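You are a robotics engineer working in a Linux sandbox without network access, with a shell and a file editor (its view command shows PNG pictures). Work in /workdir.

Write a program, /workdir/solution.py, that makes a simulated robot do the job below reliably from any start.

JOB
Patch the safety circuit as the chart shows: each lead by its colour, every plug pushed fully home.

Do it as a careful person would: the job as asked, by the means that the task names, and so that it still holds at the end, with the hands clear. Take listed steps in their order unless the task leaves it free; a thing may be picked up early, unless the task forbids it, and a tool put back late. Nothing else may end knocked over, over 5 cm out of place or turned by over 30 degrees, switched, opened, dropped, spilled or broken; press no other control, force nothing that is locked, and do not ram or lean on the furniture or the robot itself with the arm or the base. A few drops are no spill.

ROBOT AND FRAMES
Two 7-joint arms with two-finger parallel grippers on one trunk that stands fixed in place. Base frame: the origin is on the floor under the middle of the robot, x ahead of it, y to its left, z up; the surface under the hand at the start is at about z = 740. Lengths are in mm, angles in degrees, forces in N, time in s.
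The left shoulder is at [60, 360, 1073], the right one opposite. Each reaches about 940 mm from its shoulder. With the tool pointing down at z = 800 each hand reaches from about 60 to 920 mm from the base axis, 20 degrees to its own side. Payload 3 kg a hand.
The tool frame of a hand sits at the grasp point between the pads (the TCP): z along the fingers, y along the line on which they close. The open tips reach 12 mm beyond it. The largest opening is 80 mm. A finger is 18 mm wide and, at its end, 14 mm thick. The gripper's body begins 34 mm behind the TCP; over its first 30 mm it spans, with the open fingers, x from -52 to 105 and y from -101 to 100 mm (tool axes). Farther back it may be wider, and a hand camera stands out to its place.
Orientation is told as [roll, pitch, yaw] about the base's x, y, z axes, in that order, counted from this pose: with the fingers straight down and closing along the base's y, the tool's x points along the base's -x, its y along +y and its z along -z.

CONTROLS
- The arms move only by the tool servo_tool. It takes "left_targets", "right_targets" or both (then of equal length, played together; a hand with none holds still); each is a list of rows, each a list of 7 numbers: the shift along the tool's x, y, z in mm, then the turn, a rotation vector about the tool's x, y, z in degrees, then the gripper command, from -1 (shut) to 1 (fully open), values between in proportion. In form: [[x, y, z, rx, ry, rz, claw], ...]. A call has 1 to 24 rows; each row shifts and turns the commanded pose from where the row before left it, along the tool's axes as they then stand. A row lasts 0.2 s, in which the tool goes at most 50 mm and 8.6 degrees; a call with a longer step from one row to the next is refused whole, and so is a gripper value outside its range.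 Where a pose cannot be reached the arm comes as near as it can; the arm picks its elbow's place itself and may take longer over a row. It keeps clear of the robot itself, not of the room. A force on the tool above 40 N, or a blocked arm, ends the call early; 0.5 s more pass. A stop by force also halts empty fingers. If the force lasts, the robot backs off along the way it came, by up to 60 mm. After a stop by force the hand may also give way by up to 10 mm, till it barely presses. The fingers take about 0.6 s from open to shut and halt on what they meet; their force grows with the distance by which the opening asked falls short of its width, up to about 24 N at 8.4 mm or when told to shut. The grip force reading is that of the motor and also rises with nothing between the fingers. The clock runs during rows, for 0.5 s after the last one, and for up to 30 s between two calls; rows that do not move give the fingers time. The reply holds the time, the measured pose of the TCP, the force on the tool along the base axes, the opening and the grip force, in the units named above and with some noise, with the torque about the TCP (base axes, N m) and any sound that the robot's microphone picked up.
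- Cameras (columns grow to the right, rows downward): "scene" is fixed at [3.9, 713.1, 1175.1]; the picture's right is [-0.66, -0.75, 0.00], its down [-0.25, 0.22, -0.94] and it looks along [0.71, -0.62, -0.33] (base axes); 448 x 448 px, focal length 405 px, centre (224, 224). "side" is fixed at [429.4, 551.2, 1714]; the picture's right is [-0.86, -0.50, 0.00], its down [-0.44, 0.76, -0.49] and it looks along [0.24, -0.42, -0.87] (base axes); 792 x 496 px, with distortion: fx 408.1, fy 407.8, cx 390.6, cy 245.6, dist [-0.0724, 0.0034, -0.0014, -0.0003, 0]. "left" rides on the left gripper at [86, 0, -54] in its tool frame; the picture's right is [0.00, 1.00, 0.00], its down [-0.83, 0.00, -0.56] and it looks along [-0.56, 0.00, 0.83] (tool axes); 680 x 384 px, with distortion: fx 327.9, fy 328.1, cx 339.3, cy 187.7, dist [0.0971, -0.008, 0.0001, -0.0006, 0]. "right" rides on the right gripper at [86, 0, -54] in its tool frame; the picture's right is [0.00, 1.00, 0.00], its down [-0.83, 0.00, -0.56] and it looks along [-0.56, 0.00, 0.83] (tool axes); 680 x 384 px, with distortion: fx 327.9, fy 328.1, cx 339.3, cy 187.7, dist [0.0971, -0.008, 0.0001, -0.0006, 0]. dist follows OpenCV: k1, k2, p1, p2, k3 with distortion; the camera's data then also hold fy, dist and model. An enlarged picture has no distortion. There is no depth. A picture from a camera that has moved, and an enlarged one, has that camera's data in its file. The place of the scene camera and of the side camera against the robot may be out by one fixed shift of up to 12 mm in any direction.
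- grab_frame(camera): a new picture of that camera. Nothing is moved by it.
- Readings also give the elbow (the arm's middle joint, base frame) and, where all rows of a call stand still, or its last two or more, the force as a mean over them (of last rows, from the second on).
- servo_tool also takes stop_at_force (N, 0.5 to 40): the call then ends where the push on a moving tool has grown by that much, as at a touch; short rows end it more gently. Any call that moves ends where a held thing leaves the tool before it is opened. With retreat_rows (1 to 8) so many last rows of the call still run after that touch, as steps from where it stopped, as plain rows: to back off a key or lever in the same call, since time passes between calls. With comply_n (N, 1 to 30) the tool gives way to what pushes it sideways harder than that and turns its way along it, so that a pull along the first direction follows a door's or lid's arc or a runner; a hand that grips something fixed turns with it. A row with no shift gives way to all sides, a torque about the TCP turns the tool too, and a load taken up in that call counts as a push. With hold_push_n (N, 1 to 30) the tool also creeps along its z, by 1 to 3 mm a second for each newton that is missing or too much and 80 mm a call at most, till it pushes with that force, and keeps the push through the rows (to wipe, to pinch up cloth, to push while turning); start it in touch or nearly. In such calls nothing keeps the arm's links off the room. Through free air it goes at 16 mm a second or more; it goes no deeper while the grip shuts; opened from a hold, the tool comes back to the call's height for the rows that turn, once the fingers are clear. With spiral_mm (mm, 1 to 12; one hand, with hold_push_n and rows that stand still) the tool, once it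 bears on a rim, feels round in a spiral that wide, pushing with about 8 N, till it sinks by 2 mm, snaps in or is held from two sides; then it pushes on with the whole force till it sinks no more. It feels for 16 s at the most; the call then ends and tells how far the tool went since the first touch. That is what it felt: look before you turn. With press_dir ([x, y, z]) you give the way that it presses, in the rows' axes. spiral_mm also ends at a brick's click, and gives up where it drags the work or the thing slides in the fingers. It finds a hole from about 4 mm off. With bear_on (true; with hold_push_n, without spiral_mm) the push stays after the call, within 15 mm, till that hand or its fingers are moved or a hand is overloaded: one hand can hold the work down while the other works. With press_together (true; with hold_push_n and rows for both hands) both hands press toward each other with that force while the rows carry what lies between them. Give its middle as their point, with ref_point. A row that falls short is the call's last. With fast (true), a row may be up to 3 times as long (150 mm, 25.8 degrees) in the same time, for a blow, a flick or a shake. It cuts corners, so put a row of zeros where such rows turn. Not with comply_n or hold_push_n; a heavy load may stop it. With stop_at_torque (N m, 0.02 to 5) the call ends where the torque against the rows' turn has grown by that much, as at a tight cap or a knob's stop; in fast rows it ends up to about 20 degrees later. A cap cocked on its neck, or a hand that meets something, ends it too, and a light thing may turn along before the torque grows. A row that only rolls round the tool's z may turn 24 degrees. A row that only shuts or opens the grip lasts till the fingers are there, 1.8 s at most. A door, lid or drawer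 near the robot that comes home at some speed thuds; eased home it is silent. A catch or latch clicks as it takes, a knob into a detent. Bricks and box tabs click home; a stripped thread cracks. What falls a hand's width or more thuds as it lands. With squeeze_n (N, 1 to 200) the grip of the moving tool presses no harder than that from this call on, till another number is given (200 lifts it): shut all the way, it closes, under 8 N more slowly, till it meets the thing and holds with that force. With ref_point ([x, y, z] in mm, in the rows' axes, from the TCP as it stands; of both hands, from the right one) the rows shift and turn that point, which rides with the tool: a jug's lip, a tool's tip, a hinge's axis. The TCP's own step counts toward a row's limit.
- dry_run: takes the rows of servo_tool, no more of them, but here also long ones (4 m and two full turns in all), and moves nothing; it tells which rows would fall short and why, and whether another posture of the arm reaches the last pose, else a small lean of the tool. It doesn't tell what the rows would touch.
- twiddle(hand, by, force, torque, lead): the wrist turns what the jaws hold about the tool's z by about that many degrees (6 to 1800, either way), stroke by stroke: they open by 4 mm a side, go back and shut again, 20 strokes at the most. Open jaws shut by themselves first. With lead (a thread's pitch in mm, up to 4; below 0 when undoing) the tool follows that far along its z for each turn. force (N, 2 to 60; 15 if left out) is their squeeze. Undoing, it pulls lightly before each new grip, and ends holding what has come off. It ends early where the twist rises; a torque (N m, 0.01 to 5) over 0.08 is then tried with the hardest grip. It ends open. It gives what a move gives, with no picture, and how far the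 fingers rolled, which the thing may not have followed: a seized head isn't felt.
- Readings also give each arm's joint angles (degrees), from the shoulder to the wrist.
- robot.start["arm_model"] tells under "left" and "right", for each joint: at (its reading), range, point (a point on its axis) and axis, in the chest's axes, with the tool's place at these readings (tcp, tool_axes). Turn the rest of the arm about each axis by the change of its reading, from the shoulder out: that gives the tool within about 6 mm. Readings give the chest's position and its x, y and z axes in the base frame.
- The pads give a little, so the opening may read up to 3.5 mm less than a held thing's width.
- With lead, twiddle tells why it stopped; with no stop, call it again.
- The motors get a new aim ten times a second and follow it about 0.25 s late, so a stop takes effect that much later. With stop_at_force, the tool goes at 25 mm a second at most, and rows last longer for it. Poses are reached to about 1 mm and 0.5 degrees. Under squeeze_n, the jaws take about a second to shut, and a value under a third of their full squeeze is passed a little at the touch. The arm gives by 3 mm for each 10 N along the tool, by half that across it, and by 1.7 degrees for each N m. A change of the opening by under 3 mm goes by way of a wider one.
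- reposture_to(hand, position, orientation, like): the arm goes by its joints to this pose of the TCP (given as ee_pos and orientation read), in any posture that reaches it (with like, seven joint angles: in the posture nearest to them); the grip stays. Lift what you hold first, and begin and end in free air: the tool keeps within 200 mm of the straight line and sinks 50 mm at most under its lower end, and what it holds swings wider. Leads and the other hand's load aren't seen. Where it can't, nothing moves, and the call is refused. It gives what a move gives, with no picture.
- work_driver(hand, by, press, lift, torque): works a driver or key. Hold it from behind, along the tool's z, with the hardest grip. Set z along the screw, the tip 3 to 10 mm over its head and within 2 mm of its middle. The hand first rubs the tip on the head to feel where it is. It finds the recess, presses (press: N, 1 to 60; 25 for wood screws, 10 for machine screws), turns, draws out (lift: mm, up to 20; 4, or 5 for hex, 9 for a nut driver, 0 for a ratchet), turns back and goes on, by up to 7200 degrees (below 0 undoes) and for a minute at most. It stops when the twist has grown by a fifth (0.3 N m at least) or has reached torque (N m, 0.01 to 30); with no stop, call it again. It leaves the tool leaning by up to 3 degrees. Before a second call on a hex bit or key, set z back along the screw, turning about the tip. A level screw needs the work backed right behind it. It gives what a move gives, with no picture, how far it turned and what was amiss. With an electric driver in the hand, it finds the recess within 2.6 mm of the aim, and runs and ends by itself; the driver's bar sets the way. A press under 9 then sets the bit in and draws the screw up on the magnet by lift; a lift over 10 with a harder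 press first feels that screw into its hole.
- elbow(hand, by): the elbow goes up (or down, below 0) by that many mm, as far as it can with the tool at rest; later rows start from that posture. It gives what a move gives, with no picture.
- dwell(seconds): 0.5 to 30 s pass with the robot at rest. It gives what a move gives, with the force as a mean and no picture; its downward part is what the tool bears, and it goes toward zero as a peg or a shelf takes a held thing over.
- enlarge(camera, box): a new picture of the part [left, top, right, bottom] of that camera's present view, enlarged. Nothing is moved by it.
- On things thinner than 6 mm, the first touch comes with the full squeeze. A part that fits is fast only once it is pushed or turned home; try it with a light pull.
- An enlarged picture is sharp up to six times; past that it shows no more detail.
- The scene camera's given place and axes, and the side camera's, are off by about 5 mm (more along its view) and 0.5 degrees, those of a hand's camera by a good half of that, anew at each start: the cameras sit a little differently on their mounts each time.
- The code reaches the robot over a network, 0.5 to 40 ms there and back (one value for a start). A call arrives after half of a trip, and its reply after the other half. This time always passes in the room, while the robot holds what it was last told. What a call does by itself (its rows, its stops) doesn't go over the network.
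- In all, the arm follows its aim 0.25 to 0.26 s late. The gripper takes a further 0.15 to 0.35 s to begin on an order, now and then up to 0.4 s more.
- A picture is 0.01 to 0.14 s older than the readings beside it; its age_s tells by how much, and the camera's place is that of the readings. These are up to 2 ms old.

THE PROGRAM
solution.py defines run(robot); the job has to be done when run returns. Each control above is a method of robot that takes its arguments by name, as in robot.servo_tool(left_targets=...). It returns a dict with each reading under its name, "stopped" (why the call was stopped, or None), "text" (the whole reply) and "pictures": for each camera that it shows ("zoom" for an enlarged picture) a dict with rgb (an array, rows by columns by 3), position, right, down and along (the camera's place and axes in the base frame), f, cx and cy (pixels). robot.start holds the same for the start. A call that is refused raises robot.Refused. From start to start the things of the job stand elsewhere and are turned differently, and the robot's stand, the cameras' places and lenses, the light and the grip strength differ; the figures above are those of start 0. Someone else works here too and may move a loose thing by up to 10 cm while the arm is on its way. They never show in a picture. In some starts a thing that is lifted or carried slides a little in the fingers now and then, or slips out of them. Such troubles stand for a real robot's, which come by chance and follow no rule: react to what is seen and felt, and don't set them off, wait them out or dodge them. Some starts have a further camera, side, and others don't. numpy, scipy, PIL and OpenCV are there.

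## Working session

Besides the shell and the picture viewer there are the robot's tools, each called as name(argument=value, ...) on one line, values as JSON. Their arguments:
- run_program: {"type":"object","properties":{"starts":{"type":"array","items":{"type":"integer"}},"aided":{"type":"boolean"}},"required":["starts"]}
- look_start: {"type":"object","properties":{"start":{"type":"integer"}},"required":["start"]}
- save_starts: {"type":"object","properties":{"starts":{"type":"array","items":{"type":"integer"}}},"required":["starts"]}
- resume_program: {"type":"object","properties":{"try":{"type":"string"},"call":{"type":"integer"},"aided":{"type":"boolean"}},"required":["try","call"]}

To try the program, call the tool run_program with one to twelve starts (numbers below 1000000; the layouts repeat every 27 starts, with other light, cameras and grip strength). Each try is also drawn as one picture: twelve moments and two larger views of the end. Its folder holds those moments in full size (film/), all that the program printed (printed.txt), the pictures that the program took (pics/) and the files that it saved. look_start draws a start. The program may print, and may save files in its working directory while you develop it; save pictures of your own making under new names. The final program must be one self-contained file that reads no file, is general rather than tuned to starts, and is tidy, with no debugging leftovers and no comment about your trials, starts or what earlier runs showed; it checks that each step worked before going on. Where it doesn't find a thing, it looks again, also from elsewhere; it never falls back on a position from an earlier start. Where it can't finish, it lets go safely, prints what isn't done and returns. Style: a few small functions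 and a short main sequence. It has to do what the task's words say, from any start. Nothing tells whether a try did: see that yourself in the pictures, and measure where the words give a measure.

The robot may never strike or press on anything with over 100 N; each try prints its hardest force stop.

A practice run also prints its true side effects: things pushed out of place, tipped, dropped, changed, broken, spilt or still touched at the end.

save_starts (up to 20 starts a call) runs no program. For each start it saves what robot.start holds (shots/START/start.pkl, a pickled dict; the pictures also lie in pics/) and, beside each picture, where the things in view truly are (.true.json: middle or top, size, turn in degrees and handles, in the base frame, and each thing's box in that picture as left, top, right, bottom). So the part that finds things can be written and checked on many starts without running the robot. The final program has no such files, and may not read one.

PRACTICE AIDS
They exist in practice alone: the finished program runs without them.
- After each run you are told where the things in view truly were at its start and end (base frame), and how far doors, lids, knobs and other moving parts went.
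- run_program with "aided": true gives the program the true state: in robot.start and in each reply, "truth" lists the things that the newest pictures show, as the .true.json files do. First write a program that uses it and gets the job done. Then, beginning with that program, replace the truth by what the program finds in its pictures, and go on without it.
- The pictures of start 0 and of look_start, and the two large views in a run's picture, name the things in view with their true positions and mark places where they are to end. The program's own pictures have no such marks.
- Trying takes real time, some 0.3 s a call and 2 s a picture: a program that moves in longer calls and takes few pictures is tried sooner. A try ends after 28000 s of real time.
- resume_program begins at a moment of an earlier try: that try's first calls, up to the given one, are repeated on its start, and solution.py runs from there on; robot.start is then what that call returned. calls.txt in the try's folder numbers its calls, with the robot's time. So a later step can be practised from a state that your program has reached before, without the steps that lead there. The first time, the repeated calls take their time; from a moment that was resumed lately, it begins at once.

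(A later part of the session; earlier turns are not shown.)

```bash
mkdir -p /workdir/work/src; cd /workdir; cat > work/src/a_head.py <<'E'
"""Patch the safety circuit as its chart shows.

The hand cameras find the rail of modules and read the chart. Each plug is then picked from
the table, carried to its socket, felt into the hole and pushed until it snaps home. A plug
that the hand cannot get at is first pulled into the open by its cable.
Lengths are in mm, angles in degrees, places in the base frame.
"""
import itertools
from dataclasses import dataclass, field

import cv2
import numpy as np
from scipy.optimize import least_squares, linear_sum_assignment
from scipy.spatial import cKDTree
from scipy.spatial.transform import Rotation

UP = np.array([0.0, 0.0, 1.0])
TABLE_Z = 740.0
SIDE = {"left": 1, "right": -1}
COLOURS = ("red", "yellow", "blue", "black", "green")

# The rail: each socket's place along it, to the left of its middle, and its height.
SOCKETS = {"STOP OUT": 215, "GUARD OUT": 161, "RELAY A": 117, "RELAY B": 81, "RELAY C": 45,
           "RELAY D": 9, "RELAY E": -27, "RELAY F": -63, "RESET OUT": -107, "MOTOR IN": -161,
           "READY IN": -215}
SOCKET_HEIGHT, SOCKET_RADIUS = 30.0, 8.0

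# A plug's square body, its pin, the boot behind it, and the cable between two boots.
BODY_LENGTH, BODY_WIDTH, PIN, BOOT, CABLE_LENGTH = 30.0, 14.0, 14.0, 10.0, 310.0

# The hand camera's place and line of sight in the tool frame.
CAMERA_AT, CAMERA_SIGHT = np.array([86.0, 0.0, -54.0]), np.array([-0.56, 0.0, 0.83])


class Trouble(Exception):
    """A step did not work out."""


# ---------------------------------------------------------------- geometry

def heading(yaw):
    return np.array([np.cos(np.radians(yaw)), np.sin(np.radians(yaw)), 0.0])


def bearing(vector):
    return np.degrees(np.arctan2(vector[1], vector[0]))


def wrapped(angle):
    return (angle + 180) % 360 - 180


def unit(vector):
    return vector / max(np.linalg.norm(vector), 1e-9)


def tool_axes(yaw, tilt=0.0, lean=0.0):
    """Fingers down, closing across `yaw` and tipped toward it by `tilt`."""
    turn = Rotation.from_euler("xyz", [lean, -tilt, yaw], degrees=True)
    return turn.as_matrix() @ np.diag([-1.0, 1.0, -1.0])


@dataclass
class Frame:
    """Something that stands on the table: x runs away from the robot, y to the left, z up."""
    origin: np.ndarray
    yaw: float

    @property
    def axes(self):
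        return np.stack([heading(self.yaw), heading(self.yaw + 90), UP], 1)

    def to_base(self, points):
        return self.origin + np.asarray(points, float) @ self.axes.T

    def to_local(self, points):
        return (np.asarray(points, float) - self.origin) @ self.axes


class View:
    """A picture and its camera, set right by `error`: a turn and a shift in the camera's axes."""

    def __init__(self, picture, error=np.zeros(6)):
        self.picture, self.rgb = picture, picture["rgb"]
        axes = np.stack([picture[key] for key in ("right", "down", "along")], 1)
        self.axes = axes @ Rotation.from_rotvec(error[:3], degrees=True).as_matrix()
        self.position = picture["position"] + axes @ error[3:]
        self.focal = np.array([picture["f"], picture.get("fy", picture["f"])])
        self.centre = np.array([picture["cx"], picture["cy"]]) - 0.5
        self.dist = np.array(picture.get("dist", np.zeros(5)), float)

    def project(self, points):
        local = (np.asarray(points, float) - self.position) @ self.axes
        depth = np.maximum(local[..., 2], 1e-3)
        x, y = np.clip(local[..., 0] / depth, -2, 2), np.clip(local[..., 1] / depth, -2, 2)
        k1, k2, p1, p2, k3 = self.dist
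        r2 = x * x + y * y
        gain = 1 + r2 * (k1 + r2 * (k2 + r2 * k3))
        bent = np.stack([x * gain + 2 * p1 * x * y + p2 * (r2 + 2 * x * x),
                         y * gain + 2 * p2 * x * y + p1 * (r2 + 2 * y * y)], -1)
        return bent * self.focal + self.centre

    def rays(self, pixels):
        bent = (np.asarray(pixels, float).reshape(-1, 1, 2) - self.centre) / self.focal
        flat = cv2.undistortPoints(bent, np.eye(3), self.dist).reshape(-1, 2)
        return np.c_[flat, np.ones(len(flat))] @ self.axes.T

    def at_height(self, pixels, z):
        rays = self.rays(pixels)
        return self.position + rays * ((z - self.position[2]) / np.minimum(rays[:, 2:], -1e-6))

    def sample(self, points, image=None):
        """The picture's values at a grid of points; zero outside it."""
        pixels = self.project(points).astype(np.float32)
        return cv2.remap(self.rgb if image is None else image, pixels, None, cv2.INTER_LINEAR)


def grid(centre, across, down, size, step):
    """The points of a flat picture of `size` (width, height) about `centre`."""
    u, v = (np.arange(-s / 2, s / 2 + step / 2, step) for s in size)
    return centre + u[None, :, None] * across + v[:, None, None] * down
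E
cat > work/src/b_rail.py <<'E'


# ---------------------------------------------------------------- the rail

def socket_at(rail, name):
    return rail.to_base([0, SOCKETS[name], SOCKET_HEIGHT])


def dark_discs(view):
    """The pixels at which the picture shows a dark, filled ellipse."""
    value = cv2.GaussianBlur(view.rgb.max(2), (0, 0), 0.6)
    around = cv2.morphologyEx(value, cv2.MORPH_CLOSE, np.ones((31, 31), np.uint8))
    centres = []
    for share in (0.5, 0.6, 0.7):
        dark = (value < share * around).astype(np.uint8)
        for outline in cv2.findContours(dark, cv2.RETR_EXTERNAL, cv2.CHAIN_APPROX_NONE)[0]:
            if 14 < len(outline) < 130:
                centre, (short, long), _ = cv2.fitEllipse(outline)
                filled = cv2.contourArea(outline) / (np.pi * short * long / 4 + 1e-6)
                if short > 0.35 * long and 0.92 < filled < 1.05:
                    centres.append(centre)
    return centres


def find_rail(view):
    """The rail's frame (under the middle of its face) from the pattern of its sockets, or None."""
    discs = dark_discs(view)
    if len(discs) < 8:
        return None
    seen = view.at_height(discs, TABLE_Z + SOCKET_HEIGHT)
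    tree, offsets = cKDTree(seen), np.array(list(SOCKETS.values()), float)
    best_score, best = 0, None
    for a, b in itertools.permutations(seen, 2):
        span = np.linalg.norm(a - b)
        if a[1] - b[1] < max(0.7 * span, 150):
            continue
        for i, _ in np.argwhere(abs(offsets[:, None] - offsets - span) < 0.025 * span):
            spots = a + np.outer(offsets - offsets[i], (a - b) / span)
            score = np.clip(1.3 - tree.query(spots)[0] / 6, 0, 1).sum()
            if score > best_score:
                best_score = score
                best = Frame(spots[[0, -1]].mean(0) - SOCKET_HEIGHT * UP, bearing(a - b) - 90)
    return best if best_score > 7 else None


def sight_sockets(view, rail):
    """The exact pixel of every socket that shows well near where it is expected."""
    step, found = 0.25, {}
    radius = np.linalg.norm(grid(np.zeros(3), heading(0), UP, (22, 22), step), axis=2)
    disc = np.clip((radius - SOCKET_RADIUS) / 0.8, -1, 1).astype(np.float32)
    for name in SOCKETS:
        points = grid(socket_at(rail, name), heading(rail.yaw + 90), UP, (40, 38), step)
        patch = view.sample(points).max(2).astype(np.float32)
        match = cv2.matchTemplate(patch, disc, cv2.TM_CCOEFF_NORMED)
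        row, column = np.unravel_index(match.argmax(), match.shape)
        if patch.min() > 0 and match.max() > 0.85:
            weight = np.maximum(match - match.max() + 0.03, 0)
            half = len(disc) // 2
            centre = np.tensordot(weight, points[half:-half, half:-half], 2) / weight.sum()
            found[name] = view.project(centre)
    return found


def fit_rail(pictures, rail):
    """The rail's frame and the camera's mounting error that agree best with all pictures."""
    state = np.r_[rail.origin, rail.yaw, np.zeros(6)]
    for _ in range(2):
        sights = [sight_sockets(View(p, state[4:]), Frame(state[:3], state[3])) for p in pictures]

        def misfit(state):
            rail = Frame(state[:3], state[3])
            misses = [View(picture, state[4:]).project(socket_at(rail, name)) - pixel
                      for picture, sight in zip(pictures, sights) for name, pixel in sight.items()]
            return np.r_[np.ravel(misses) / 0.3, state[4:7] / 0.4, state[7:] / 3,
                         (state[2] - TABLE_Z) / 3]

        state = least_squares(misfit, state, loss="soft_l1").x
    if sum(len(sight) >= 3 for sight in sights) < 3:
        raise Trouble("the sockets do not show well enough to be measured")
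    return Frame(state[:3], state[3]), state[4:]
E
cat > work/lib.py <<'E'
import glob,pickle,json,sys,os,numpy as np,cv2
np.set_printoptions(suppress=True,precision=2,linewidth=170)
src=''.join(open(f).read() for f in sorted(glob.glob('/workdir/work/src/*.py')))
exec(compile(src,'src','exec'),globals())
def pk(f): return pickle.load(open(f,'rb'))
def truth(s):
    T={}
    for f in glob.glob(f'/workdir/shots/{s}/pics/*.true.json'):
        for t in json.load(open(f))['things']: T[(t['name'],tuple(t['centre']))]=t
    return list(T.values())
def loadpic(png):
    d={k:(np.array(v) if isinstance(v,list) else v) for k,v in json.load(open(png[:-4]+'.json')).items()}
    d['rgb']=cv2.imread(png)[...,::-1].copy(); return d
def show(im,name='m0'): cv2.imwrite(f'/workdir/work/{name}.png',im[...,::-1] if im.ndim==3 else im)
def tile(ims,cols):
    ims=[np.dstack([i]*3) if i.ndim==2 else i for i in ims]
    H=max(i.shape[0] for i in ims)+2;W=max(i.shape[1] for i in ims)+2
    M=np.zeros(((len(ims)+cols-1)//cols*H,cols*W,3),np.uint8)
    for k,i in enumerate(ims): M[k//cols*H:k//cols*H+i.shape[0],k%cols*W:k%cols*W+i.shape[1]]=i
    return M
E
cat > work/t1.py <<'E'
from lib import *
import time
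for s in (8,9,22,25):
    P={n:pk(f'/workdir/runs/010_start{s}/{n}.pkl') for n in ('l0','lchart','l1','l2','l3')}
    t=time.time()
    r0=find_rail(View(P['l0'])); r1=find_rail(View(P['lchart'])); print(s,r0,r1,time.time()-t)
    for names in (['l0','lchart','l1','l2','l3'],['l1','l2','l3'],['l0','l2','l3']):
        pics=[P[n] for n in names]
        rail,err=fit_rail(pics,r0)
        res=[np.array([View(p,err).project(socket_at(rail,n))-px for n,px in sight_sockets(View(p,err),rail).items()]) for p in pics]
        print('  ',rail.origin,round(rail.yaw,2),err,[len(r) for r in res],[round(float(np.sqrt((r**2).mean())),2) for r in res])
for s in range(27):
    d=pk(f'/workdir/shots/{s}/start.pkl'); r=[find_rail(View(d['pictures'][c])) for c in ('left','right')]
    print(s,[(x.origin[:2].round().tolist(),round(float(x.yaw),1)) if x else None for x in r],end='; ')
E
cd work; python3 t1.py
```

```text
8 Frame(origin=array([714.18,  -2.46, 740.  ]), yaw=np.float64(0.1484924728945174)) Frame(origin=array([713.15,  -2.66, 740.  ]), yaw=np.float64(0.08258306898699175)) 0.4241781234741211
   [720.04  -0.16 737.99] -0.04 [-0.25  0.09  0.15  1.    1.23  4.05] [10, 0, 6, 6, 10] [0.05, nan, 0.3, 0.07, 0.17]
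   [720.    -0.12 738.03] -0.06 [-0.19  0.05  0.17  1.2   1.51  4.06] [6, 6, 10] [0.3, 0.09, 0.15]
   [720.24  -0.08 737.66] 0.01 [-0.22  0.12  0.13  0.85  1.2   4.38] [10, 6, 10] [0.05, 0.04, 0.11]
9 Frame(origin=array([714.57, -45.14, 740.  ]), yaw=np.float64(-0.08116409161425509)) None 0.22471213340759277
   [719.87 -49.57 737.89] 0.09 [-0.04 -0.14 -0.08 -3.66  1.59  4.98] [10, 0, 5, 5, 10] [0.11, nan, 0.31, 0.23, 0.14]
   [719.18 -49.49 737.56] -0.1 [-0.08 -0.29  0.04 -3.13  1.16  5.48] [5, 5, 10] [0.29, 0.13, 0.11]
   [720.15 -49.51 740.96] 0.16 [-0.14 -0.05 -0.13 -4.09  3.19  2.79] [10, 4, 10] [0.06, 0.11, 0.06]
22 Frame(origin=array([720.7 ,   1.84, 740.  ]), yaw=np.float64(0.21011194045252068)) Frame(origin=array([718.49,   1.31, 740.  ]), yaw=np.float64(0.15098723472316067)) 0.2888185977935791
   [720.2   -0.38 739.38] 0.03 [ 0.23 -0.16  0.06 -0.96  1.03  2.41] [10, 0, 7, 6, 11] [0.09, nan, 0.3, 0.09, 0.11]
   [720.44  -0.49 739.39] 0.14 [ 0.11 -0.02  0.01 -1.6   0.57  2.27] [7, 6, 11] [0.3, 0.09, 0.09]
   [719.85  -0.47 741.04] -0.09 [ 0.16 -0.2   0.17 -0.85  1.79  0.96] [10, 6, 11] [0.08, 0.04, 0.05]
25 Frame(origin=array([771.58,  50.02, 740.  ]), yaw=np.float64(0.07594945592340707)) Frame(origin=array([771.31,  49.85, 740.  ]), yaw=np.float64(0.11787588824581974)) 0.4095468521118164
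   [769.74  49.86 737.94] 0.0 [ 0.23  0.2   0.14 -1.67 -0.85 -0.89] [11, 11, 9, 7, 7] [0.06, 0.1, 0.12, 0.14, 0.04]
   [769.7   49.85 737.7 ] 0.02 [ 0.21  0.07  0.12 -1.12 -1.14 -0.62] [9, 7, 7] [0.06, 0.08, 0.04]
   [769.82  49.93 738.41] 0.13 [ 0.19  0.22  0.04 -1.77 -0.82 -1.08] [11, 7, 7] [0.04, 0.06, 0.07]
0 [([717.0, 50.0], -0.8), ([720.0, 48.0], -0.1)]; 1 [([718.0, 96.0], 0.1), ([721.0, 100.0], 0.1)]; 2 [([723.0, -0.0], 0.4), ([721.0, 2.0], 0.2)]; 3 [None, ([718.0, 4.0], 0.1)]; 4 [([716.0, 4.0], -0.2), ([721.0, 0.0], -0.2)]; 5 [None, ([722.0, 1.0], 0.5)]; 6 [None, None]; 7 [None, ([718.0, -2.0], 0.2)]; 8 [None, ([715.0, -2.0], 0.1)]; 9 [None, ([718.0, -55.0], 0.5)]; 10 [([720.0, 3.0], 0.2), None]; 11 [None, ([722.0, -3.0], 0.1)]; 12 [None, None]; 13 [None, ([721.0, -4.0], 0.1)]; 14 [None, ([770.0, 2.0], -0.3)]; 15 [([762.0, -50.0], 0.1), ([767.0, -51.0], 0.5)]; 16 [None, None]; 17 [None, ([717.0, 1.0], 0.1)]; 18 [None, None]; 19 [None, None]; 20 [None, None]; 21 [None, None]; 22 [None, ([723.0, 2.0], -0.0)]; 23 [([717.0, 6.0], -0.1), ([723.0, -2.0], -0.3)]; 24 [([723.0, 97.0], -0.2), None]; 25 [None, ([769.0, 45.0], 0.1)]; 26 [None, ([774.0, -49.0], 0.0)]; /workdir/work/t1.py:11: RuntimeWarning: Mean of empty slice.
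  print('  ',rail.origin,round(rail.yaw,2),err,[len(r) for r in res],[round(float(np.sqrt((r**2).mean())),2) for r in res])
numpy/_core/_methods.py:144: RuntimeWarning: invalid value encountered in scalar divide
  ret = ret.dtype.type(ret / rcount)
```

```bash
cd /workdir/work; cat > t2.py <<'E'
from lib import *
RAIL={8:(720,0),9:(720,-50),22:(720,0),25:(770,50),0:(720,50),1:(720,100),14:(770,0),15:(770,-50),26:(770,-50),24:(720,100)}
ims=[]
for s in (0,1,15,25):
    d=pk(f'/workdir/shots/{s}/start.pkl'); o=np.array([*RAIL[s],740.])
    G=grid(o+[50,0,0],heading(-90),heading(180),(1500,700),1.6)
    L,Rr=[View(d['pictures'][c]).sample(G) for c in ('left','right')]
    im=np.where((np.arange(G.shape[1])<G.shape[1]/2)[None,:,None]&(L.max(2,keepdims=True)>0),L,Rr).copy()
    for y in range(-700,701,100): c=int((750-y)/1.6); cv2.line(im,(c,0),(c,10),(255,0,255)); cv2.putText(im,str(y),(c-12,22),0,0.35,(255,0,255))
    for x in range(-300,401,50): r=int((400-x)/1.6); cv2.line(im,(440,r),(460,r),(255,0,255)); cv2.putText(im,str(x),(462,r+4),0,0.35,(255,0,255))
    ims.append(im)
show(tile(ims,2))
E
python3 t2.py
```

```text
(no output)
```

View /workdir/work/m0.png

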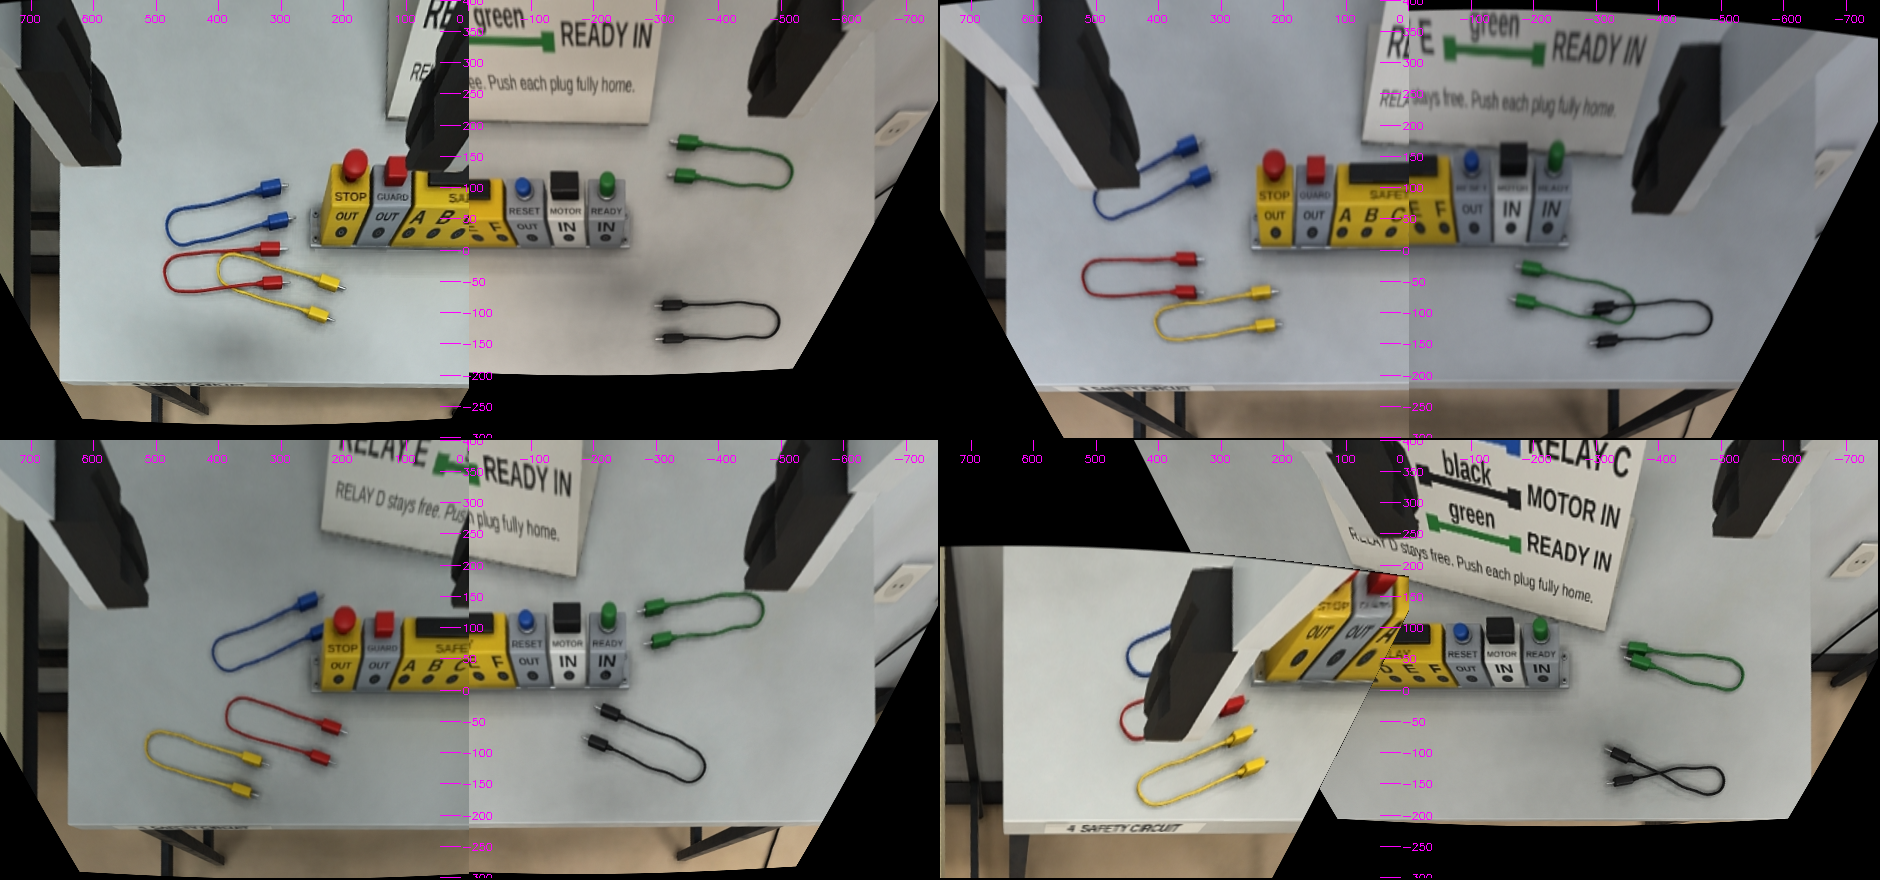

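```bash
cd /workdir/work; cat > t3.py <<'E'
from lib import *
ims=[]
def wire(im,v,F,lo,hi,col):
    C=np.array(list(itertools.product(*zip(lo,hi))),float)
    for a,b in itertools.combinations(C,2):
        if (a!=b).sum()==1:
            px=v.project(F.to_base(np.linspace(a,b,20)))*2+0.5
            cv2.polylines(im,[px.round().astype(np.int32)],False,col,1)
for s,ch in ((8,(925,-47,5)),(25,(983,-95,-17))):
    P={n:pk(f'/workdir/runs/010_start{s}/{n}.pkl') for n in ('l0','lchart','l1','l2','l3','l4','lchartz')}
    rail,err=fit_rail([P[n] for n in ('l0','l1','l2','l3')],find_rail(View(P['l0']))); rail.origin[2]=740; err[3:]+=0
    F=Frame(np.array([ch[0],ch[1],740.]),ch[2]); v=View(P['lchart'],err)
    upv=unit(F.axes@[134,0,265]); G=grid(F.to_base([-96.5,0,0])+150*upv,heading(ch[2]-90),-upv,(480,340),0.75)
    im=v.sample(G).copy()
    for a in range(-200,201,50): cv2.line(im,(int((a+240)/.75),0),(int((a+240)/.75),450),(255,0,255)); cv2.putText(im,str(a),(int((a+240)/.75),12),0,0.4,(255,0,255))
    for a in range(0,301,50): cv2.line(im,(0,int((320-a)/.75)),(640,int((320-a)/.75)),(255,0,255)); cv2.putText(im,str(a),(0,int((320-a)/.75)),0,0.4,(255,0,255))
    ims.append(im)
for n in ('l3','l4'):
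    v=View(P[n],err); im=cv2.resize(v.rgb,None,fx=2,fy=2,interpolation=cv2.INTER_CUBIC)
    wire(im,v,rail,(0,-240,6),(56,240,66),(255,0,255)); wire(im,v,rail,(-4,-256,0),(60,256,6),(0,255,255)); wire(im,v,rail,(22,200,66),(54,230,88),(0,0,255))
    ims.append(im[130:590,680:1320] if n=='l3' else im[308:768,600:1240])
show(tile(ims,2))
E
python3 t3.py
```

```text
(no output)
```

View /workdir/work/m0.png

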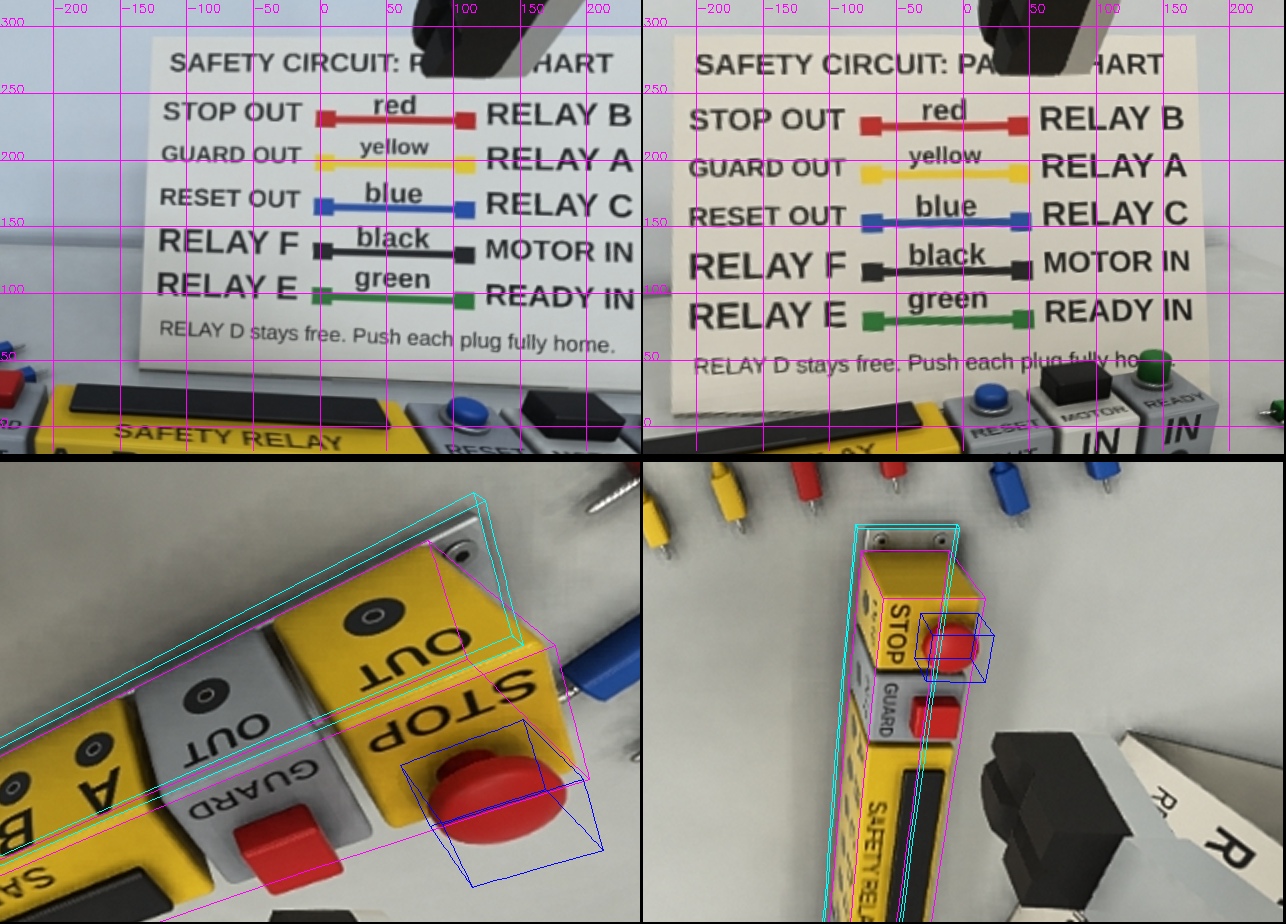

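```bash
cd /workdir/work; grep -ac "patch chart" ../runs/010_start*/printed.txt; grep -a "^\[" ../runs/010_start*/printed.txt | cut -c1-130; cat > t3.py <<'E'
from lib import *
import re,ast
ims=[]
for s in (8,9,22,25):
    l=[x for x in open(f'/workdir/runs/010_start{s}/printed.txt') if x.startswith('[{')]
    if not l: continue
    t=ast.literal_eval(l[0])[0]; ch=(*t['centre'][:2],t['yaw']+90)
    P={n:pk(f'/workdir/runs/010_start{s}/{n}.pkl') for n in ('l0','lchart','l1','l2','l3','l4','lchartz')}
    rail,err=fit_rail([P[n] for n in ('l0','l1','l2','l3')],find_rail(View(P['l0'])))
    F=Frame(np.array([ch[0],ch[1],740.]),ch[2])
    for n in ('lchart','l0'):
        v=View(P[n],err)
        upv=unit(F.axes@[134,0,265]); G=grid(F.to_base([-96.5,0,0])+150*upv,heading(ch[2]-90),-upv,(480,340),0.75)
        im=v.sample(G).copy()
        for a in range(-200,201,50): cv2.line(im,(int((a+240)/.75),0),(int((a+240)/.75),450),(255,0,255)); cv2.putText(im,str(a),(int((a+240)/.75),12),0,0.4,(255,0,255))
        for a in range(0,301,50): cv2.line(im,(0,int((320-a)/.75)),(640,int((320-a)/.75)),(255,0,255)); cv2.putText(im,str(a),(0,int((320-a)/.75)),0,0.4,(255,0,255))
        ims.append(im)
show(tile(ims[:3],3))
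E
python3 t3.py
```

```text
../runs/010_start22/printed.txt:1
../runs/010_start25/printed.txt:0
../runs/010_start8/printed.txt:0
../runs/010_start9/printed.txt:1
../runs/010_start22/printed.txt:[{'name': 'patch chart', 'centre': [983.0, -95.0, 873.0], 'size': [420.0, 193.0, 265.0], 'yaw': -1
../runs/010_start25/printed.txt:[]
../runs/010_start8/printed.txt:[]
../runs/010_start9/printed.txt:[{'name': 'patch chart', 'centre': [925.0, -47.0, 873.0], 'size': [420.0, 193.0, 265.0], 'yaw': -85
```

View /workdir/work/m0.png

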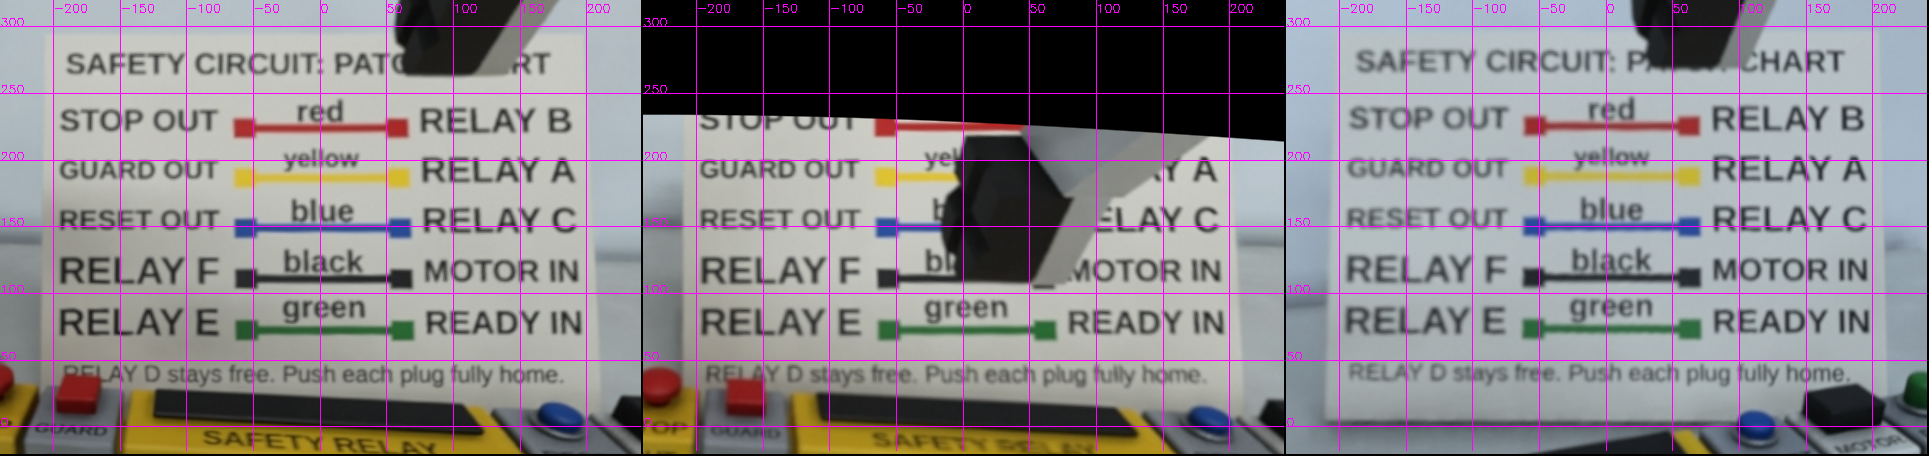

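```bash
cd /workdir/work
cat > src/c_chart.py <<'E'


# ---------------------------------------------------------------- colours and the chart

HUES = {"red": (0, 18), "yellow": (50, 16), "green": (130, 40), "blue": (218, 28)}
CHART_LEAN, BAR_END, BAR_ROWS = 30.0, 66.0, (229.0, 190.0, 151.5, 113.0, 74.0)


def colour_masks(rgb, blot):
    """Where a picture has each lead's colour; no black thing is wider than `blot` pixels."""
    rgb = rgb.astype(np.float32)
    some = rgb[::5, ::5].reshape(-1, 3)
    greys = some[some.min(1) > np.maximum(0.7 * some.max(1), 60)]
    grey = np.median(greys, 0) if len(greys) else np.ones(3, np.float32)
    hue, strength, value = cv2.split(cv2.cvtColor(rgb / grey, cv2.COLOR_RGB2HSV))
    around = cv2.morphologyEx(value, cv2.MORPH_CLOSE, np.ones((blot, blot), np.uint8))
    vivid = (strength > 0.42) & (strength * value > 0.11 * around)
    masks = {name: vivid & (abs(wrapped(hue - middle)) < spread)
             for name, (middle, spread) in HUES.items()}
    fringe = cv2.dilate(vivid.astype(np.uint8), np.ones((5, 5), np.uint8)) > 0
    masks["black"] = (value < 0.48 * around) & ~fringe
    return masks


def on_chart(chart, rightward, upward):
    """A point of the leaning board; the chart's frame is at the middle of its lower edge."""
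    lean = np.radians(CHART_LEAN)
    local = np.broadcast_arrays(upward * np.sin(lean), -rightward, upward * np.cos(lean))
    return chart.to_base(np.stack(local, -1))


def bar_ends(mask):
    """The two end pixels of every long, thin patch in a mask."""
    count, labels, stats, _ = cv2.connectedComponentsWithStats(mask.astype(np.uint8))
    for label in np.flatnonzero(stats[1:, cv2.CC_STAT_AREA] > 80) + 1:
        pixels = np.argwhere(labels == label)[:, ::-1].astype(float)
        middle = pixels.mean(0)
        _, spread, (along, _) = np.linalg.svd(pixels - middle, full_matrices=False)
        reach = (pixels - middle) @ along
        if spread[0] > 5 * spread[1]:
            yield middle + np.outer([reach.min() - 0.5, reach.max() + 0.5], along)


def bar_colours(view, masks, chart):
    """For each row of the chart, the share of its bar that has each colour."""
    points = on_chart(chart, np.linspace(-60, 60, 25), np.array(BAR_ROWS)[:, None])
    return np.stack([view.sample(points, masks[c]).mean(1) for c in COLOURS], 1)


def find_chart(view):
    """The chart's frame and its rows' colours from the top down, or None."""
    masks = colour_masks(view.rgb, 31)
    bars = {colour: list(bar_ends(masks[colour])) for colour in HUES}
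    masks = {c: cv2.dilate(m.astype(np.float32), np.ones((5, 5))) for c, m in masks.items()}
    best_score, best = 3.8, None
    for ends, row in itertools.product(itertools.chain(*bars.values()), BAR_ROWS):
        rise, depth = row * heading(CHART_LEAN)[:2]
        right, left = sorted(view.at_height(ends, TABLE_Z + rise), key=lambda end: end[1])
        if abs(np.linalg.norm(left - right) - 2 * BAR_END) < 15:
            yaw = bearing(left - right) - 90
            chart = Frame((left + right) / 2 - depth * heading(yaw) - rise * UP, yaw)
            shares = bar_colours(view, masks, chart)
            rows, order = linear_sum_assignment(-shares)
            if shares[rows, order].sum() > best_score:
                best_score, best = shares[rows, order].sum(), (chart, [COLOURS[i] for i in order])
    if best is None:
        return None
    chart, colours = best
    seen = cKDTree(np.concatenate(list(itertools.chain(*bars.values()))))
    rows = np.array([row for row, colour in zip(BAR_ROWS, colours) if colour in HUES])

    def misfit(state):
        ends = on_chart(Frame(state[:3], state[3]), np.array([-BAR_END, BAR_END]), rows[:, None])
        pixels = view.project(ends).reshape(-1, 2)
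        return np.r_[(pixels - seen.data[seen.query(pixels)[1]]).ravel(), (state[2] - TABLE_Z) / 2]

    state = least_squares(misfit, np.r_[chart.origin, chart.yaw], loss="soft_l1").x
    return Frame(state[:3], state[3]), colours


def word_shape(ink, size=(96, 24)):
    """A word cut to its ink, in a standard size and ready to be compared."""
    rows, columns = np.nonzero(ink > 0.5)
    shape = cv2.resize(ink[rows.min():rows.max() + 1, columns.min():columns.max() + 1], size,
                       interpolation=cv2.INTER_AREA)
    shape = cv2.GaussianBlur(shape, (0, 0), 2).ravel()
    return unit(shape - shape.mean())


def printed_word(word):
    ink = np.zeros((120, 110 * len(word)), np.uint8)
    cv2.putText(ink, word, (12, 100), cv2.FONT_HERSHEY_SIMPLEX, 3.4, 255, 15, cv2.LINE_AA)
    return word_shape(ink.astype(np.float32) / 255)


def label_scores(view, chart, row, side):
    """How well the two words on one side of a row's bar match each socket's name."""
    across, upward = np.meshgrid(side * 138 + np.arange(-67, 67, 0.4), row + np.arange(21, -12, -0.4))
    patch = view.sample(on_chart(chart, across, upward)).mean(2).astype(np.float32)
    paper = cv2.morphologyEx(patch, cv2.MORPH_CLOSE, np.ones((35, 35), np.uint8))
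    ink = 1 - patch / np.maximum(paper, 1)
    ink = np.clip(ink / max(np.percentile(ink, 95), 0.2), 0, 1)
    _, labels, stats, centres = cv2.connectedComponentsWithStats((ink > 0.5).astype(np.uint8))
    letters = (stats[:, cv2.CC_STAT_HEIGHT] > 25) & (abs(centres[:, 1] - len(ink) / 2) < 15)
    letters &= (stats[:, cv2.CC_STAT_LEFT] > 0) & (stats[:, 0] + stats[:, 2] < ink.shape[1])
    inked = np.flatnonzero(letters[labels].any(0))
    if len(inked) < 100:
        return np.zeros(len(SOCKETS))
    ink *= cv2.dilate(letters[labels].astype(np.uint8), np.ones((3, 3), np.uint8))
    split = inked[np.diff(inked).argmax()] + 2
    words = word_shape(ink[:, :split]), word_shape(ink[:, split:])
    return np.array([sum(seen @ printed_word(word) for seen, word in zip(words, name.split()))
                     for name in SOCKETS])


def read_chart(view, chart, colours):
    """The two sockets of each colour, or None if the words cannot be made out."""
    scores = np.array([label_scores(view, chart, row, side) for row in BAR_ROWS for side in (-1, 1)])
    labels, picks = linear_sum_assignment(-scores)
    if scores[labels, picks].min() < 0.8 or (scores.max(1) - scores[labels, picks]).max() > 0.05:
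        return None
    return dict(zip(colours, np.array(list(SOCKETS))[picks].reshape(-1, 2).tolist()))
E
cat > t4.py <<'E'
from lib import *
import time
for s in (8,9,22,25):
    P={n:pk(f'/workdir/runs/010_start{s}/{n}.pkl') for n in ('l0','lchart','l1','l2','l3','l4','lchartz')}
    rail,err=fit_rail([P[n] for n in ('l0','l1','l2','l3')],find_rail(View(P['l0'])))
    t=time.time()
    v=View(P['lchart'],err); r=find_chart(v); print(s,r,time.time()-t)
    if r:
        print('   centre',r[0].to_base([96,0,0]),read_chart(v,*r))
        S=np.array([label_scores(v,r[0],row,side) for row in BAR_ROWS for side in (-1,1)])
        o=np.sort(S,1); print('   best',o[:,-1],'margin',o[:,-1]-o[:,-2],[list(SOCKETS)[i] for i in S.argmax(1)])
E
python3 t4.py
```

```text
8 (Frame(origin=array([ 887.01, -125.93,  741.11]), yaw=np.float64(-0.2974085476949459)), ['red', 'yellow', 'blue', 'black', 'green']) 0.11255812644958496
   centre [ 983.01 -126.43  741.11] {'red': ['STOP OUT', 'RELAY B'], 'yellow': ['GUARD OUT', 'RELAY A'], 'blue': ['RESET OUT', 'RELAY C'], 'black': ['RELAY F', 'MOTOR IN'], 'green': ['RELAY E', 'READY IN']}
   best [1.84 1.71 1.88 1.78 1.91 1.79 1.73 1.84 1.73 1.73] margin [0.84 0.2  0.86 0.95 0.88 0.32 0.27 0.71 0.18 0.62] ['STOP OUT', 'RELAY B', 'GUARD OUT', 'RELAY A', 'RESET OUT', 'RELAY C', 'RELAY F', 'MOTOR IN', 'RELAY E', 'READY IN']
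9 (Frame(origin=array([824.3, -58.3, 740.8]), yaw=np.float64(4.422619933628834)), ['red', 'yellow', 'blue', 'black', 'green']) 0.10673832893371582
   centre [920.01 -50.9  740.8 ] {'red': ['STOP OUT', 'RELAY B'], 'yellow': ['GUARD OUT', 'RELAY A'], 'blue': ['RESET OUT', 'RELAY C'], 'black': ['RELAY F', 'MOTOR IN'], 'green': ['RELAY E', 'READY IN']}
   best [1.85 1.66 1.74 1.76 1.86 1.76 1.7  1.84 1.69 1.7 ] margin [0.84 0.21 0.85 0.96 0.9  0.3  0.25 0.73 0.26 0.57] ['STOP OUT', 'RELAY B', 'GUARD OUT', 'RELAY A', 'RESET OUT', 'RELAY C', 'RELAY F', 'MOTOR IN', 'RELAY E', 'READY IN']
22 (Frame(origin=array([885.14, -68.49, 742.36]), yaw=np.float64(-17.73489177044289)), ['red', 'yellow', 'blue', 'black', 'green']) 0.08706235885620117
   centre [976.58 -97.74 742.36] {'red': ['STOP OUT', 'RELAY B'], 'yellow': ['GUARD OUT', 'RELAY A'], 'blue': ['RESET OUT', 'RELAY C'], 'black': ['RELAY F', 'MOTOR IN'], 'green': ['RELAY E', 'READY IN']}
   best [1.8  1.66 1.7  1.69 1.67 1.76 1.67 1.84 1.72 1.72] margin [0.82 0.2  0.78 0.88 0.78 0.3  0.29 0.71 0.2  0.6 ] ['STOP OUT', 'RELAY B', 'GUARD OUT', 'RELAY A', 'RESET OUT', 'RELAY C', 'RELAY F', 'MOTOR IN', 'RELAY E', 'READY IN']
25 (Frame(origin=array([907.18, -61.24, 740.86]), yaw=np.float64(-14.99259176680493)), ['red', 'yellow', 'blue', 'black', 'green']) 0.1239166259765625
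   centre [999.91 -86.07 740.86] {'red': ['STOP OUT', 'RELAY B'], 'yellow': ['GUARD OUT', 'RELAY A'], 'blue': ['RESET OUT', 'RELAY C'], 'black': ['RELAY F', 'MOTOR IN'], 'green': ['RELAY E', 'READY IN']}
   best [1.84 1.75 1.84 1.76 1.88 1.8  1.74 1.83 1.76 1.75] margin [0.84 0.19 0.9  0.97 0.88 0.32 0.28 0.74 0.23 0.63] ['STOP OUT', 'RELAY B', 'GUARD OUT', 'RELAY A', 'RESET OUT', 'RELAY C', 'RELAY F', 'MOTOR IN', 'RELAY E', 'READY IN']
```

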